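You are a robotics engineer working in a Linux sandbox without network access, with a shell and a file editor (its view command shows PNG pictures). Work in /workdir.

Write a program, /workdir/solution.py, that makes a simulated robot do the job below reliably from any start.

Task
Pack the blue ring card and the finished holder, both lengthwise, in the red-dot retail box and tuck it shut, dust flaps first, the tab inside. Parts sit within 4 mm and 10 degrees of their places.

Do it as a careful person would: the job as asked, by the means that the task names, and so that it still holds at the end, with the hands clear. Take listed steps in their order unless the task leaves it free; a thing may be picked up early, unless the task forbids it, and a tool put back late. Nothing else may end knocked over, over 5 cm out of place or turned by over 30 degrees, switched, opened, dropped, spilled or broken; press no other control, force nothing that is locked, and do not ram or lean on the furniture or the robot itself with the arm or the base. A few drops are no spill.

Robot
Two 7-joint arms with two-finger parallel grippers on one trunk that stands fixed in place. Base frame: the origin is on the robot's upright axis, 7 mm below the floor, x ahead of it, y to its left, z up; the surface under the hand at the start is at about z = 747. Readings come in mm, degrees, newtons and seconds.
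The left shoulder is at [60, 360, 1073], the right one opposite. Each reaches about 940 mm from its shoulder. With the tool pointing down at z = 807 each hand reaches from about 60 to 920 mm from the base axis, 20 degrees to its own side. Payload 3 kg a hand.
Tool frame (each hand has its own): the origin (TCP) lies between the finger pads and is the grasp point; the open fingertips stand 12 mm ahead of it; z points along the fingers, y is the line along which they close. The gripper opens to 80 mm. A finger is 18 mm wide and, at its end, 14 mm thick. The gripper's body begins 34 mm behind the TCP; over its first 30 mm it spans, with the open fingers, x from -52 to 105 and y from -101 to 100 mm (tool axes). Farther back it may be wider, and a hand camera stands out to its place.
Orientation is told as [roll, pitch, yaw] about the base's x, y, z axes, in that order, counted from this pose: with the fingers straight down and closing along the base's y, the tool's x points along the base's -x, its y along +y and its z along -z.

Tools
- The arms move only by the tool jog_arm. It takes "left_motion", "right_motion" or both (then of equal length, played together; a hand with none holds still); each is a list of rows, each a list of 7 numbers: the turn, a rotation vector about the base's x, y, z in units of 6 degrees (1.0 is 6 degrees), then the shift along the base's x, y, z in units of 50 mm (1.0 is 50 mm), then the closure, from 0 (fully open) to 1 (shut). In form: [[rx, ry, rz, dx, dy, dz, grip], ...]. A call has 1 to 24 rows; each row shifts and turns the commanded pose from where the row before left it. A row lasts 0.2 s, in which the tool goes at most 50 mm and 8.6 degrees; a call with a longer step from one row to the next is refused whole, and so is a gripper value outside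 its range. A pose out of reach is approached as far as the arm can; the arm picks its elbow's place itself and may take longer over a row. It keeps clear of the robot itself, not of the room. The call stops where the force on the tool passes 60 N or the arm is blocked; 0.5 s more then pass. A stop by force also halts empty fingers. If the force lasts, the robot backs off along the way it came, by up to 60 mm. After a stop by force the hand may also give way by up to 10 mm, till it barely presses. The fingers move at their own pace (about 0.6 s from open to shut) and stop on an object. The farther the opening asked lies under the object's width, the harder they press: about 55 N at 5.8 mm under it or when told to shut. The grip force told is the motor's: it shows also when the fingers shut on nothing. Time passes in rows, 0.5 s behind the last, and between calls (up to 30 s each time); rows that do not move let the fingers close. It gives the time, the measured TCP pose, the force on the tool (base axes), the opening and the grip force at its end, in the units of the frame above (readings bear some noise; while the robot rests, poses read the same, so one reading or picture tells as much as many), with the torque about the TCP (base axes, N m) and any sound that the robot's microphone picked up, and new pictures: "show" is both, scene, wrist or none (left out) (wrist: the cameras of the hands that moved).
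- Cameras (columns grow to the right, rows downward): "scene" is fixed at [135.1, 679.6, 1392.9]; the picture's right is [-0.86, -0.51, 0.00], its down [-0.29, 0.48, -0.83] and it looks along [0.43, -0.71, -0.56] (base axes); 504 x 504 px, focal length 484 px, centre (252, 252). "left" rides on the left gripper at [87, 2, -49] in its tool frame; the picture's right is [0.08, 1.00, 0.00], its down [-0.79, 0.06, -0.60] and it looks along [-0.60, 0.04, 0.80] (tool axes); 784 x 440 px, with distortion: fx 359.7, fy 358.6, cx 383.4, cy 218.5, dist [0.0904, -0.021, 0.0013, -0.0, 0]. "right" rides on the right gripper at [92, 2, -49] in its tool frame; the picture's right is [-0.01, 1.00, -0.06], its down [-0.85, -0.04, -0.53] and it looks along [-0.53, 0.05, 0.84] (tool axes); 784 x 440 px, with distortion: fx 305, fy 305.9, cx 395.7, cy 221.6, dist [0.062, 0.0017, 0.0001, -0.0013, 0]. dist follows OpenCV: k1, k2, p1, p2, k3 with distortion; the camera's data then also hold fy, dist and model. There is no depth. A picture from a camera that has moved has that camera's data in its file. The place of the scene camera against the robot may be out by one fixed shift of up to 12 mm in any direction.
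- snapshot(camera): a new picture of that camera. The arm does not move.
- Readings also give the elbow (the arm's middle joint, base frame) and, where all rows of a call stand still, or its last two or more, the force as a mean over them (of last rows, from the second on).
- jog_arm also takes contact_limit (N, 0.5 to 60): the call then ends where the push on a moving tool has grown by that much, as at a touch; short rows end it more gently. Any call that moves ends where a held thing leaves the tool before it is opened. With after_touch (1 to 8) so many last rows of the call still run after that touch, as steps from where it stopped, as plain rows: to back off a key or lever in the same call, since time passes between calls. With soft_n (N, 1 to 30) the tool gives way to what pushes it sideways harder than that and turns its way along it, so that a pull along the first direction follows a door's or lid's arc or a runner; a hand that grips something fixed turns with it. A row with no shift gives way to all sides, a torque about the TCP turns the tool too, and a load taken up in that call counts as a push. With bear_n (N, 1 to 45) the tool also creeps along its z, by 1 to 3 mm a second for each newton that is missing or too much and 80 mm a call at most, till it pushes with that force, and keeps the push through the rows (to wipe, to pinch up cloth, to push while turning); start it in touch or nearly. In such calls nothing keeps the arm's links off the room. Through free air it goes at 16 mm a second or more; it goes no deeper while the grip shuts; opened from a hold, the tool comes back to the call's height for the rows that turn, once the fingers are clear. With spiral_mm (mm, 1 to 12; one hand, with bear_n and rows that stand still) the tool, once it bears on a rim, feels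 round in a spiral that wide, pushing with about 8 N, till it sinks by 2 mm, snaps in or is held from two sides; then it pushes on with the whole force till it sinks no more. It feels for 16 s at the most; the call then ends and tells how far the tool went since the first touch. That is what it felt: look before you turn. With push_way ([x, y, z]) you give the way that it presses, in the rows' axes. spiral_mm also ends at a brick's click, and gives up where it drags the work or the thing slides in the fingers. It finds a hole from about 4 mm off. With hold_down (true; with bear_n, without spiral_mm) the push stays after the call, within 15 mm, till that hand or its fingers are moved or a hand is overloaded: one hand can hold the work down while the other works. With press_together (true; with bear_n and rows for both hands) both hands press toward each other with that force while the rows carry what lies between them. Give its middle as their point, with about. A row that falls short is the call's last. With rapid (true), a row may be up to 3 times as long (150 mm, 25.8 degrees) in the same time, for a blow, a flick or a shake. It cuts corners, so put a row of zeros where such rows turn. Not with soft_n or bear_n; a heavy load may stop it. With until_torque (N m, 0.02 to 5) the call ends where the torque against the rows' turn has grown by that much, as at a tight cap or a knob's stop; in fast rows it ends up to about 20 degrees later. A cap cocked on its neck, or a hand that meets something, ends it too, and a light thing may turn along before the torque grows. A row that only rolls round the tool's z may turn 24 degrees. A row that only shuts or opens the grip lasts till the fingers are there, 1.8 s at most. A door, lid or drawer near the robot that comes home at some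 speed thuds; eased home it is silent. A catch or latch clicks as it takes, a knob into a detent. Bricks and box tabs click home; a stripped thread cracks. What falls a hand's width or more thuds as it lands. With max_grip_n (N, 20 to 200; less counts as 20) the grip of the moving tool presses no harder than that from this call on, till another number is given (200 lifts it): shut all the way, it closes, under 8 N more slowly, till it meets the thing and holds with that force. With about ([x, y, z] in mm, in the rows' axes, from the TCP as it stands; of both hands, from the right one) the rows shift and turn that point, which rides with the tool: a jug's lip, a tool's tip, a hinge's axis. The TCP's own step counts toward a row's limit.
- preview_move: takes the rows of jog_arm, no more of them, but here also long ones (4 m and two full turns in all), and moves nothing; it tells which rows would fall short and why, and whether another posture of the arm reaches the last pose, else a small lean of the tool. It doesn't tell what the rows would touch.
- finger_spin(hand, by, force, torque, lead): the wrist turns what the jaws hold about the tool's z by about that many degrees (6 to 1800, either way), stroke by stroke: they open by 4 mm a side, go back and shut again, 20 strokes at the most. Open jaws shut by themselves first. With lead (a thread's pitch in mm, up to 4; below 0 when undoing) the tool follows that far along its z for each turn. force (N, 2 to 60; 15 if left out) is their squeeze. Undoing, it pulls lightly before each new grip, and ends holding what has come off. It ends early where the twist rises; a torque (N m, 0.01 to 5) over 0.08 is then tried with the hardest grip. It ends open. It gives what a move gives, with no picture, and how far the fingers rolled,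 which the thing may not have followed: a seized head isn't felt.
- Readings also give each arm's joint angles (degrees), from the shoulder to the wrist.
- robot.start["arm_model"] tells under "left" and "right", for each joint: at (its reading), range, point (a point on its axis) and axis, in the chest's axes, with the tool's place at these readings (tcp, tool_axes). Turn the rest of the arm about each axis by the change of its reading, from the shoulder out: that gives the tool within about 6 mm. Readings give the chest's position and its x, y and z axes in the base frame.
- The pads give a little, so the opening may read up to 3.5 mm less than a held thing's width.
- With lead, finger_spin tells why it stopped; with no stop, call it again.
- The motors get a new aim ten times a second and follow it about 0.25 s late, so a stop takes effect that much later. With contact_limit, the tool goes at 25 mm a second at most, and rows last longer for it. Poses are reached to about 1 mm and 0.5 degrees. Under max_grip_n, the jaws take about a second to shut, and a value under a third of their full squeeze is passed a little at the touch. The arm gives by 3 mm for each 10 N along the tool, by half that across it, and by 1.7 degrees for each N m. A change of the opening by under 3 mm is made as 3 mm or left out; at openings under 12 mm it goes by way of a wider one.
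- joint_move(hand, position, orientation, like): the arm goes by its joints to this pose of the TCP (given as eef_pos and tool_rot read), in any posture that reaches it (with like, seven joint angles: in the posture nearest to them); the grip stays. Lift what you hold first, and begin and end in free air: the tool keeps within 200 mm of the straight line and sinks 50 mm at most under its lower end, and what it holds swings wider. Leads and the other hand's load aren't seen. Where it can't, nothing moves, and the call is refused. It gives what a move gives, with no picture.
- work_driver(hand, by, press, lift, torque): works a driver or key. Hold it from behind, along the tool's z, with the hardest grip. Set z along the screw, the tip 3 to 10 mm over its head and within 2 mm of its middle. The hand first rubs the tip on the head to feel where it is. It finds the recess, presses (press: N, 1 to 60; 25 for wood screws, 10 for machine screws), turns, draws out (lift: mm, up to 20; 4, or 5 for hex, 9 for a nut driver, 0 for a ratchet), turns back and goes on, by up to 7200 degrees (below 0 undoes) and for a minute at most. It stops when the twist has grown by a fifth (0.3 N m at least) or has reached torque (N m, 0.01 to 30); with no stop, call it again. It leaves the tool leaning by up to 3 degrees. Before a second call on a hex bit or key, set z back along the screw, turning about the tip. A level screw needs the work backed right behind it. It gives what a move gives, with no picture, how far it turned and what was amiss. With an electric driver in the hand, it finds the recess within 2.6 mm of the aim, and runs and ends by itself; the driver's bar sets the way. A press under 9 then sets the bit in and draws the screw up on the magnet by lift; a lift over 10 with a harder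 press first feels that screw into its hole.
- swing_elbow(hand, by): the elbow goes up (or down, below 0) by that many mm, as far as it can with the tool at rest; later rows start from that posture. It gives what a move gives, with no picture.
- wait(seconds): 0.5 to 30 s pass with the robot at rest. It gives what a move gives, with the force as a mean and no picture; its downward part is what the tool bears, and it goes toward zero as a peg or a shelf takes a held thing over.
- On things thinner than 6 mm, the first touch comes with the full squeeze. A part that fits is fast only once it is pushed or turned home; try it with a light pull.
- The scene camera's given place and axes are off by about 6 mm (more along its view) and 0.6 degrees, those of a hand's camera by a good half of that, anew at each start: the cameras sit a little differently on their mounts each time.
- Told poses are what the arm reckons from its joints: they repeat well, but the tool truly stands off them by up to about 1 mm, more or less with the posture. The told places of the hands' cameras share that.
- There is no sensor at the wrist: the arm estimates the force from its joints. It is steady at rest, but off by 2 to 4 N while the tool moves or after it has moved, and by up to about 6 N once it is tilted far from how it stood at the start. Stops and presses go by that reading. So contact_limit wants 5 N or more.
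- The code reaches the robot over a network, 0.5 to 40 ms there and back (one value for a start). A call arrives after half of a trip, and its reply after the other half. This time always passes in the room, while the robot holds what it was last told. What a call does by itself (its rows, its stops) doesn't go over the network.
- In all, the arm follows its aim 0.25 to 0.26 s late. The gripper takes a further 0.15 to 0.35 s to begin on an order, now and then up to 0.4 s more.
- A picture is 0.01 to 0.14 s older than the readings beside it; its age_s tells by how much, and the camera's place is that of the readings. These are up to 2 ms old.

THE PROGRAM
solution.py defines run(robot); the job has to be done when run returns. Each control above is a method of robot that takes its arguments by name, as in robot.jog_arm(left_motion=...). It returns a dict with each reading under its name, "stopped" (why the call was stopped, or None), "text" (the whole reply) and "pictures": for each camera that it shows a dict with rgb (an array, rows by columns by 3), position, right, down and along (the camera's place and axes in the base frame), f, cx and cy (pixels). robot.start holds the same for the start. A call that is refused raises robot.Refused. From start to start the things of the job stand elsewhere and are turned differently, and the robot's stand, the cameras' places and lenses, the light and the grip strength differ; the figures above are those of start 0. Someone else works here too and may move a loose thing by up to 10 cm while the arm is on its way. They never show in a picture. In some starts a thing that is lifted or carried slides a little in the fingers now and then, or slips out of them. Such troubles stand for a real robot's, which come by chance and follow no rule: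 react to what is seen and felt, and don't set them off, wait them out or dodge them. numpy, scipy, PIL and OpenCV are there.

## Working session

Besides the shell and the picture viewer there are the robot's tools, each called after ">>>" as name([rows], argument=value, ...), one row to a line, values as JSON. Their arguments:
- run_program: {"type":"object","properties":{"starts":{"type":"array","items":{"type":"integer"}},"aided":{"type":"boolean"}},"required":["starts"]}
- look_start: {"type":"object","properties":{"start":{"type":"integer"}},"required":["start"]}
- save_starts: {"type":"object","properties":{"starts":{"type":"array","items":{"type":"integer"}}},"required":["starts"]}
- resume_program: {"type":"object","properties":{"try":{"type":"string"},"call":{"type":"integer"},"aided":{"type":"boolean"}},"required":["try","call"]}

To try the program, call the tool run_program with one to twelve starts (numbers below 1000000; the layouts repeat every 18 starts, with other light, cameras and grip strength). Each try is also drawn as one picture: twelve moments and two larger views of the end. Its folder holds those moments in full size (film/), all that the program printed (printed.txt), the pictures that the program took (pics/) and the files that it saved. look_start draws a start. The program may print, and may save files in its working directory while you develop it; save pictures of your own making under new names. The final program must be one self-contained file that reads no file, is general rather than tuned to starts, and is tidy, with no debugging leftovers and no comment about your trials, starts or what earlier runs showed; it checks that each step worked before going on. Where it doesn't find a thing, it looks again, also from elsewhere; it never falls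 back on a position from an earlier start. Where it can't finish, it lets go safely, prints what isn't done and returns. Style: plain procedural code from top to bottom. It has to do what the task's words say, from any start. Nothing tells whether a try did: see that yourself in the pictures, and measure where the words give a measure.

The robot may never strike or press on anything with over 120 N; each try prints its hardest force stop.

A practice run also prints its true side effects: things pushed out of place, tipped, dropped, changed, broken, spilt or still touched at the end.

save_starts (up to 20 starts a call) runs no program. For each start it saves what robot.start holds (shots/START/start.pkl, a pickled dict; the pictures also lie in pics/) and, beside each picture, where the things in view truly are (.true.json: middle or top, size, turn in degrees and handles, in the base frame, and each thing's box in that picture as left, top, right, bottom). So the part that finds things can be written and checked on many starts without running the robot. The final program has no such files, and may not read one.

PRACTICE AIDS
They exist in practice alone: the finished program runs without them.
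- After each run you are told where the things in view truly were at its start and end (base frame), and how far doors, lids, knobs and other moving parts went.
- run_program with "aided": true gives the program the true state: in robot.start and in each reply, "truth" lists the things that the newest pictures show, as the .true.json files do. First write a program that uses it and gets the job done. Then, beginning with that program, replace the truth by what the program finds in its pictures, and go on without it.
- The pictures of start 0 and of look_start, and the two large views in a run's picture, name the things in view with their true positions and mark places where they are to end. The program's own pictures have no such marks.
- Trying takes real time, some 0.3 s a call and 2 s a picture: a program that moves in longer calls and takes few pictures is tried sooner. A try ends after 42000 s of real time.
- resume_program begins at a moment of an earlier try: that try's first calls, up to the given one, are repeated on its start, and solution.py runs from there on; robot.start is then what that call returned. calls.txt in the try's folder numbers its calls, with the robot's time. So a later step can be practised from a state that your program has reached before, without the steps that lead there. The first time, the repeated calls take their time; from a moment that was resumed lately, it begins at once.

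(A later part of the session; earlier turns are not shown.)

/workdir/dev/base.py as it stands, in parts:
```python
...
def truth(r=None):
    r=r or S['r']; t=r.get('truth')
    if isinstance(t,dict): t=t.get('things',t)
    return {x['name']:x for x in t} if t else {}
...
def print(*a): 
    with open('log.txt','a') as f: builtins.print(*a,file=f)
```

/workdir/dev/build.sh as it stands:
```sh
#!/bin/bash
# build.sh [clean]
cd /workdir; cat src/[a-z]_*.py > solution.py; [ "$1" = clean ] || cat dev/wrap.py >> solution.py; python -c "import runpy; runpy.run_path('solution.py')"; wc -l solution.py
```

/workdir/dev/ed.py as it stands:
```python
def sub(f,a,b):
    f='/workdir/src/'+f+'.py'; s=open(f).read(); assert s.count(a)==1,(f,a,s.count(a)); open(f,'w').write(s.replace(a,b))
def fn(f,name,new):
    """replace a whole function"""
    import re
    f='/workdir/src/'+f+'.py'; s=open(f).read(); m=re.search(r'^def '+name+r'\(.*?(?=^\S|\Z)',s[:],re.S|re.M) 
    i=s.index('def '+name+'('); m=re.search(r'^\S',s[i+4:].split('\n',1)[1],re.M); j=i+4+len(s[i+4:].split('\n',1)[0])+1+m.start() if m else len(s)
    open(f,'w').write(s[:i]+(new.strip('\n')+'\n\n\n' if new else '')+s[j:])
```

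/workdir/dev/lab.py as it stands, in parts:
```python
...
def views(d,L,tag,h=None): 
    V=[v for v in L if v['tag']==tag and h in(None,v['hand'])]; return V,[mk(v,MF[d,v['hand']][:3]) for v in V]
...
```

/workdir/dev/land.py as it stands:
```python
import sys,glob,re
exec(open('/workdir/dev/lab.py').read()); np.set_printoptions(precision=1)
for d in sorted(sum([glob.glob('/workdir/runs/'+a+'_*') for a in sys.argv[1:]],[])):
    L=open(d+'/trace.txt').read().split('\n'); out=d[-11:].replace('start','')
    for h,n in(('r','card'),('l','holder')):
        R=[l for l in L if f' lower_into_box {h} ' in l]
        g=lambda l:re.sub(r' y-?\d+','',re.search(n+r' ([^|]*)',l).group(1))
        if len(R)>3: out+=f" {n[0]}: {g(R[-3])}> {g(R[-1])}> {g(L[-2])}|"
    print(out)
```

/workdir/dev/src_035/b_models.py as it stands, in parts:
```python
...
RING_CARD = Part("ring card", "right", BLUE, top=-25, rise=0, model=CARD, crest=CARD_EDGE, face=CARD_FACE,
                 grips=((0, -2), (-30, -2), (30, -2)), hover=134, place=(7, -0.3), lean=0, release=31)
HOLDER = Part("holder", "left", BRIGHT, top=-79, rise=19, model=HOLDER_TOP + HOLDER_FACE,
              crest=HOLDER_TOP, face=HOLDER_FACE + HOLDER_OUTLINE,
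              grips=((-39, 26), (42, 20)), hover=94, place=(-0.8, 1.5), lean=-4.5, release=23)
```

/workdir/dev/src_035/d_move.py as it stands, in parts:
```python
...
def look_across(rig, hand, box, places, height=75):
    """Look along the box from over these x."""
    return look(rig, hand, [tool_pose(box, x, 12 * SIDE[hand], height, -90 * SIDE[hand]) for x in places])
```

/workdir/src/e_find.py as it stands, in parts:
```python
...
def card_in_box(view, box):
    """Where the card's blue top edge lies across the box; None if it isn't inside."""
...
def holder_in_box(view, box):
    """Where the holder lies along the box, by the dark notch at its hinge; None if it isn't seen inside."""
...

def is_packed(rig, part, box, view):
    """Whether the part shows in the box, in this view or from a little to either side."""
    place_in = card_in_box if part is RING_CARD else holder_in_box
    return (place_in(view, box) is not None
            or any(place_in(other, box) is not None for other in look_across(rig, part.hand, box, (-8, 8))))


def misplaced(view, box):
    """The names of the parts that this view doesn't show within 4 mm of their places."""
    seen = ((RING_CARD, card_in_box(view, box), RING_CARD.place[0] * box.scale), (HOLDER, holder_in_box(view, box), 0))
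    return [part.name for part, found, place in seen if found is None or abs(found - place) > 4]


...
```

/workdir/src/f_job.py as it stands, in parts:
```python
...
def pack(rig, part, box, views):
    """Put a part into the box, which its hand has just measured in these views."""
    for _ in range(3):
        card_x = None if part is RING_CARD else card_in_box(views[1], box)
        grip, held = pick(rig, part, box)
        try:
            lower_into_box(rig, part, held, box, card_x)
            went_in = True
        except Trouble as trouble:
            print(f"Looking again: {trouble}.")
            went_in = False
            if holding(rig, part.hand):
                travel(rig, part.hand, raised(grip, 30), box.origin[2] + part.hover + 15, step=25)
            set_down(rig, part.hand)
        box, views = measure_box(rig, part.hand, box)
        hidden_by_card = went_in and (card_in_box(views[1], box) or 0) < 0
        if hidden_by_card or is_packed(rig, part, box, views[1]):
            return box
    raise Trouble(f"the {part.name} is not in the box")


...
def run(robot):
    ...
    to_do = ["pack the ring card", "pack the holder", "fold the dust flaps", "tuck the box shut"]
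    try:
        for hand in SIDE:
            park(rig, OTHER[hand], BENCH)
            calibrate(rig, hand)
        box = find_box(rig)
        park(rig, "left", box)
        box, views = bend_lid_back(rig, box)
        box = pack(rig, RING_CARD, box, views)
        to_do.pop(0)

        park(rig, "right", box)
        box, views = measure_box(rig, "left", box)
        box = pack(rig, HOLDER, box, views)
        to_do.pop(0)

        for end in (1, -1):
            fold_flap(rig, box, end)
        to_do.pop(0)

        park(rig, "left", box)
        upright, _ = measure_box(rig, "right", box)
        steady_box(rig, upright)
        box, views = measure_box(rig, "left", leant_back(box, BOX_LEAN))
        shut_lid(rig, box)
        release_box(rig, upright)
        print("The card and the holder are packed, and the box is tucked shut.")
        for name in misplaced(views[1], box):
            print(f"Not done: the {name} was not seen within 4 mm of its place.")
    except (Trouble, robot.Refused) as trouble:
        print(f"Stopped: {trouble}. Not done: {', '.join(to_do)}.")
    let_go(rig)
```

View /tmp/m.png

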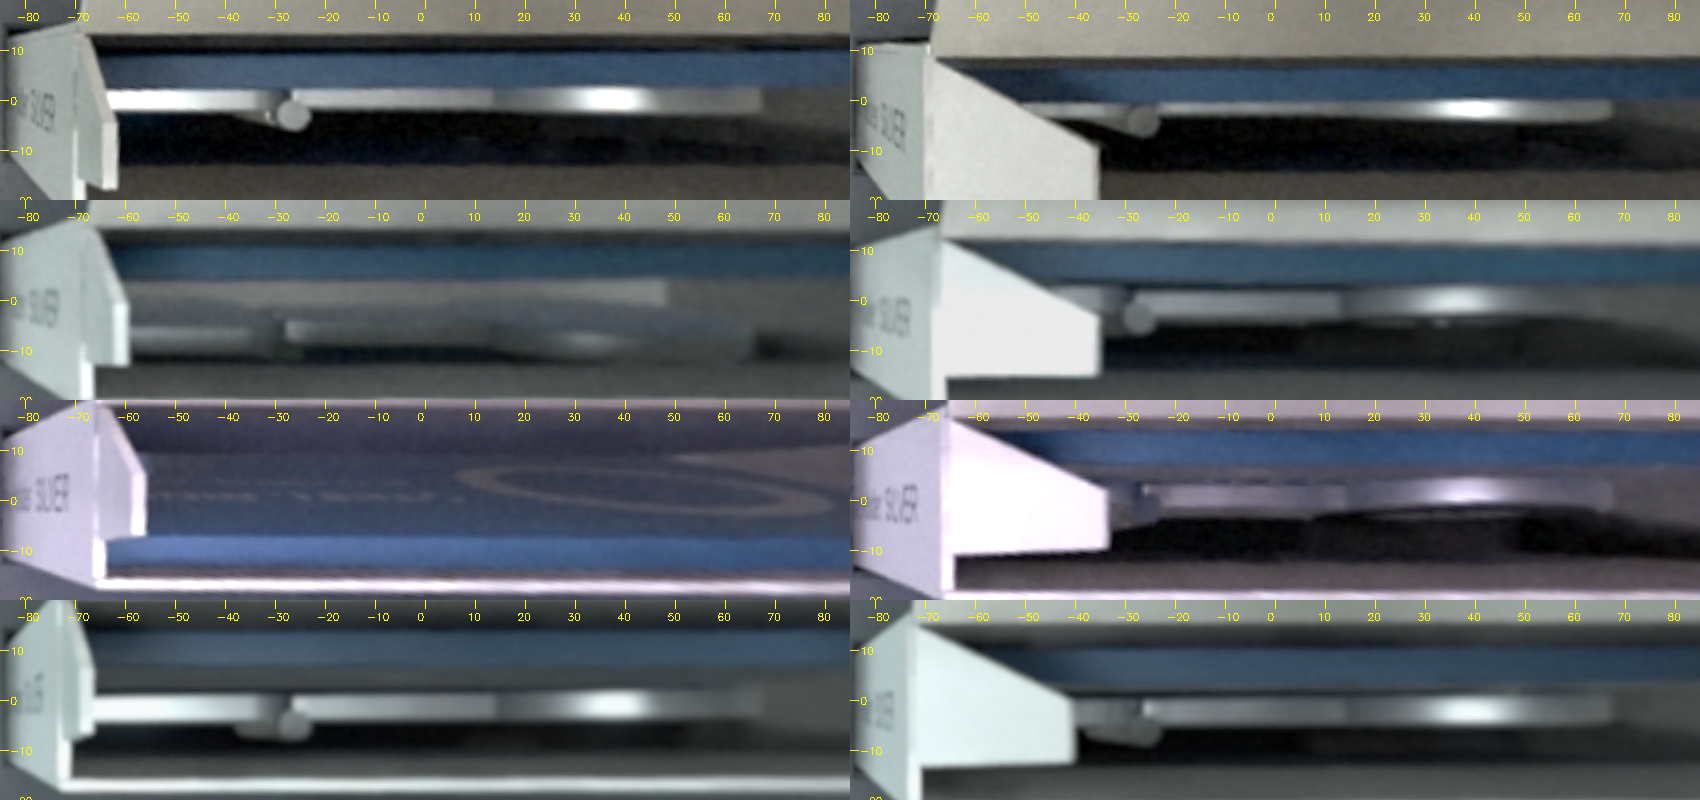

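```bash
cd /workdir; ls runs | cut -d_ -f1 | uniq -c | tr '\n' ' '
```

```text
      1 002       1 003       1 004       1 005       1 006       1 007       5 008       1 009       2 010       1 011       1 012       1 013       1 014       1 015       8 016       1 017       3 018       1 019       1 020       1 021       6 022       6 023       6 024       4 025      12 026       1 027       3 028       2 029       1 030      12 031      12 032      12 033       1 034      12 035       1 036       1 037       1 038       1 039       6 040       3 041       1 042       1 043       1 044       1 045      12 046 
```

```bash
cd /workdir
cat > /tmp/e2.py <<'EOF'
exec(open('/workdir/dev/ed.py').read())
fn('e_find','is_packed','''
def place_in_box(rig, part, box, view):
    """Where a part shows in the box, in this view or from a little to either side; None if it doesn't."""
    place_in = card_in_box if part is RING_CARD else holder_in_box
    place = place_in(view, box)
    for x in (-8, 8):
        if place is None:
            place = place_in(look_across(rig, part.hand, box, [x])[0], box)
    return place
''')
fn('e_find','misplaced','''
def misplaced(view, box, holder_y):
    """The parts that aren't seen within 4 mm of their places; holder_y is from before the flaps hid it."""
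    holder_y = holder_in_box(view, box) if holder_y is None else holder_y
    seen = ((RING_CARD, card_in_box(view, box), RING_CARD.place[0]), (HOLDER, holder_y, 0))
    return [part for part, found, place in seen if found is None or abs(found - place) > 4]
''')
sub('f_job','''        hidden_by_card = went_in and (card_in_box(views[1], box) or 0) < 0
        if hidden_by_card or is_packed(rig, part, box, views[1]):
            return box
''','''        place = place_in_box(rig, part, box, views[1])
        hidden_by_card = went_in and (card_in_box(views[1], box) or 0) < 0
        if place is not None or hidden_by_card:
            return box, place
''')
sub('f_job','''    """Put a part into the box, which its hand has just measured in these views."""''','''    """Put a part into the box, just measured in these views.  Gives the box and the part's place in it."""''')
sub('f_job','box = pack(rig, RING_CARD, box, views)','box, _ = pack(rig, RING_CARD, box, views)')
sub('f_job','box = pack(rig, HOLDER, box, views)','box, holder_y = pack(rig, HOLDER, box, views)')
sub('f_job','''        for name in misplaced(views[1], box):
            print(f"Not done: the {name} was not seen within 4 mm of its place.")''','''        for part in misplaced(views[1], box, holder_y):
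            print(f"Not done: the {part.name} was not seen within 4 mm of its place.")''')
EOF
python /tmp/e2.py; dev/build.sh; python dev/land.py 026 031 032 033 035 2>&1 | sed 's/ c:.*| h:/ /' | cut -c1-100
```

```text
998 solution.py
/026_0  0.0,1.0,57 t90 h12 > 0.0,0.0,-33 t91 h8 > 0.0,0.0,-33 t91 h8 |
/026_1  -0.1,1.0,55 t90 h11 > 0.1,-1.0,-32 t91 h8 > 0.1,-1.0,-32 t91 h8 |
026_10  1.0,0.9,56 t90 h11 > 1.0,-0.1,-33 t91 h8 > 1.0,-0.1,-33 t91 h8 |
026_11  1.0,1.0,56 t90 h13 > 0.0,0.0,-32 t91 h7 > 0.0,0.0,-32 t91 h7 |
/026_2  -0.0,1.0,58 t90 h12 > -0.8,-7.0,-34 t91 h8 > -0.8,-7.0,-34 t91 h8 |
/026_3  1.0,1.0,55 t90 h13 > 0.0,1.0,-32 t91 h7 > 0.1,1.0,-32 t91 h7 |
/026_4  -1.2,1.9,58 t89 h13 > -1.0,-0.1,-34 t91 h8 > 0.0,0.0,-34 t91 h8 |
/026_5  0.0,1.0,68 t90 h8 > 0.0,0.0,-32 t91 h7 > -1.0,0.0,-32 t91 h7 |
/026_6  1.1,0.9,56 t90 h12 > -0.1,-1.0,-33 t91 h8 > 1.0,-0.1,-33 t91 h8 |
/026_7  -1.0,1.0,56 t90 h12 > -1.0,1.0,-32 t91 h7 > -1.0,1.0,-32 t90 h7 |
/026_8  0.8,2.1,58 t90 h12 > 0.9,1.1,-33 t91 h7 > 1.7,3.2,-33 t90 h7 |
/026_9  -1.0,2.0,57 t90 h11 > -1.0,2.0,-32 t91 h7 > -2.0,3.0,-32 t91 h7 |
031_12  0.1,2.0,56 t90 h12 > 0.0,1.0,-34 t91 h9 > 0.0,1.0,-34 t91 h9 |
031_13  -1.1,-1.9,56 t90 h12 > -3.1,-1.8,-33 t100 h8 > -3.1,-1.8,-33 t100 h8 |
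031_14  0.2,2.0,59 t91 h5 > 0.4,5.0,-34 t91 h8 > 0.4,5.0,-34 t91 h8 |
031_15  -3.0,0.9,55 t90 h12 > -3.0,0.9,-31 t91 h7 > -5.0,0.9,-31 t96 h7 |
031_16  1.1,2.0,56 t90 h14 > 0.0,0.0,-32 t90 h8 > -3.0,0.2,-32 t99 h8 |
031_17  -0.9,1.1,56 t90 h12 > -0.9,1.1,-32 t91 h8 > 0.1,1.0,-32 t91 h8 |
031_18  -0.0,1.0,58 t90 h14 > -4.0,1.0,-33 t98 h8 > -4.0,1.0,-33 t98 h8 |
031_19  1.1,-0.9,54 t90 h18 > 1.2,-1.9,-32 t90 h8 > 2.1,-0.8,-32 t90 h8 |
031_20  -1.0,1.0,59 t90 h12 > -1.0,1.0,-34 t91 h8 > -1.0,-0.0,-34 t91 h8 |
031_21  0.1,2.0,56 t90 h12 > 0.1,2.0,-32 t91 h7 > 0.1,3.0,-32 t91 h7 |
031_22  0.8,2.1,59 t90 h12 > -0.1,1.0,-34 t91 h8 > -0.1,1.0,-34 t91 h8 |
031_25  1.0,1.0,56 t90 h12 > -4.0,0.9,-32 t100 h7 > -4.0,0.9,-32 t100 h7 |
032_13  -2.0,0.1,54 t90 h14 > -2.0,-0.9,-33 t91 h8 > -1.0,0.1,-33 t91 h8 |
032_14  -0.8,2.1,126 t90 h11 > -0.6,4.1,126 t90 h11 > -88.6,189.6,-37 t91 h8 |
032_15  -2.0,1.0,55 t89 h11 > -3.0,-0.1,-31 t91 h7 > -2.0,1.0,-32 t90 h7 |
032_16  0.1,2.0,55 t90 h12 > 0.0,1.0,-32 t90 h8 > 0.1,2.0,-32 t90 h8 |
032_18  0.0,0.0,64 t90 h8 > -6.0,-3.0,-33 t91 h8 > -6.0,-3.0,-33 t91 h8 |
032_23  -1.0,1.0,66 t90 h10 > -2.0,0.0,-32 t91 h7 > -1.0,1.0,-32 t91 h7 |
032_24  -0.9,2.1,54 t90 h10 > -0.9,1.1,-33 t91 h8 > -0.9,2.1,-33 t90 h8 |
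032_25  -2.0,1.0,54 t90 h12 > -3.0,0.9,-32 t91 h7 > -3.0,0.9,-32 t91 h7 |
032_26  -0.1,1.0,56 t90 h11 > 0.0,0.0,-33 t90 h7 > -0.1,1.0,-33 t90 h7 |
032_27  -1.0,1.0,53 t90 h14 > -1.0,0.0,-32 t91 h7 > -2.0,0.0,-32 t91 h7 |
032_28  -3.0,0.2,55 t90 h11 > -3.0,0.2,-33 t91 h8 > -3.0,0.2,-33 t91 h8 |
032_29  -2.0,0.0,54 t90 h11 > -1.0,1.0,-32 t91 h7 > -2.0,1.0,-32 t91 h7 |
033_14  -1.9,1.2,55 t90 h13 > -1.9,1.2,-34 t91 h8 > -0.9,1.1,-34 t91 h8 |
033_18  -1.0,1.0,56 t90 h12 > -1.0,0.0,-33 t91 h8 > -1.0,0.0,-33 t91 h8 |
033_28  -1.0,-0.9,54 t89 h12 > -2.1,-1.9,-33 t91 h8 > -1.0,-0.9,-33 t91 h8 |
033_30  0.1,2.0,55 t90 h11 > -0.9,2.0,-34 t91 h9 > -0.9,2.0,-34 t91 h9 |
033_31  -1.9,1.1,53 t90 h11 > -3.1,-1.8,-33 t91 h8 > -2.1,-0.9,-33 t91 h8 |
033_32  -1.1,-0.9,54 t90 h12 > -4.2,-1.6,-34 t97 h8 > -4.2,-1.6,-34 t97 h8 |
033_33  -1.0,-0.0,54 t90 h12 > -4.0,-0.1,-31 t98 h7 > -4.0,-0.1,-31 t98 h7 |
033_34  -1.0,1.0,54 t90 h11 > -2.0,0.1,-32 t91 h8 > -1.9,1.1,-32 t91 h8 |
033_35  -0.8,2.1,55 t90 h11 > -1.9,1.2,-32 t91 h8 > -0.8,2.1,-32 t91 h8 |
033_36  -1.0,0.0,56 t90 h13 > -1.0,-1.0,-33 t91 h8 > -1.0,-1.0,-33 t91 h8 |
033_37  -2.1,0.8,53 t90 h12 > -3.1,0.7,-32 t91 h8 > -2.1,0.8,-32 t91 h8 |
033_38  -1.0,1.0,57 t90 h11 > -2.0,0.9,-34 t91 h8 > 0.9,2.0,-34 t90 h8 |
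035_30  -2.0,1.1,103 t90 h12 > -2.0,0.1,108 t90 h11 > -80.9,191.2,-37 t91 h9 |
035_32  -1.9,1.2,110 t90 h13 > -2.9,1.3,114 t90 h11 > -92.9,185.9,-37 t91 h8 |
035_33  -1.0,1.0,54 t90 h11 > -2.0,-1.0,-31 t91 h7 > -2.0,-1.0,-32 t91 h7 |
035_39  -0.9,2.0,55 t89 h11 > -3.3,-6.9,-32 t101 h7 > -3.4,-6.8,-32 t102 h7 |
035_40  -2.1,0.8,56 t90 h11 > -2.1,0.8,-34 t91 h8 > -1.1,0.9,-34 t91 h8 |
035_41  -1.0,1.0,67 t90 h10 > -1.0,1.0,-32 t91 h7 > -1.0,1.0,-32 t91 h7 |
035_42  -0.9,1.1,54 t90 h10 > -1.0,0.1,-33 t91 h8 > -2.1,-0.9,-33 t91 h8 |
035_43  -1.0,2.0,54 t90 h12 > -5.0,0.9,-32 t97 h7 > -1.0,1.0,-32 t90 h7 |
035_44  -0.2,2.0,57 t89 h10 > -4.2,1.6,-33 t98 h7 > -1.2,1.9,-33 t90 h7 |
035_45  -1.0,2.0,54 t90 h10 > -3.0,1.0,-32 t91 h7 > -2.0,1.0,-32 t91 h7 |
035_46  -0.9,1.0,55 t90 h10 > -0.1,-1.0,-33 t91 h8 > -0.1,-1.0,-33 t91 h8 |
035_47  -1.0,0.0,55 t90 h11 > -1.0,0.0,-32 t91 h7 > -1.0,0.0,-32 t91 h7 |
```

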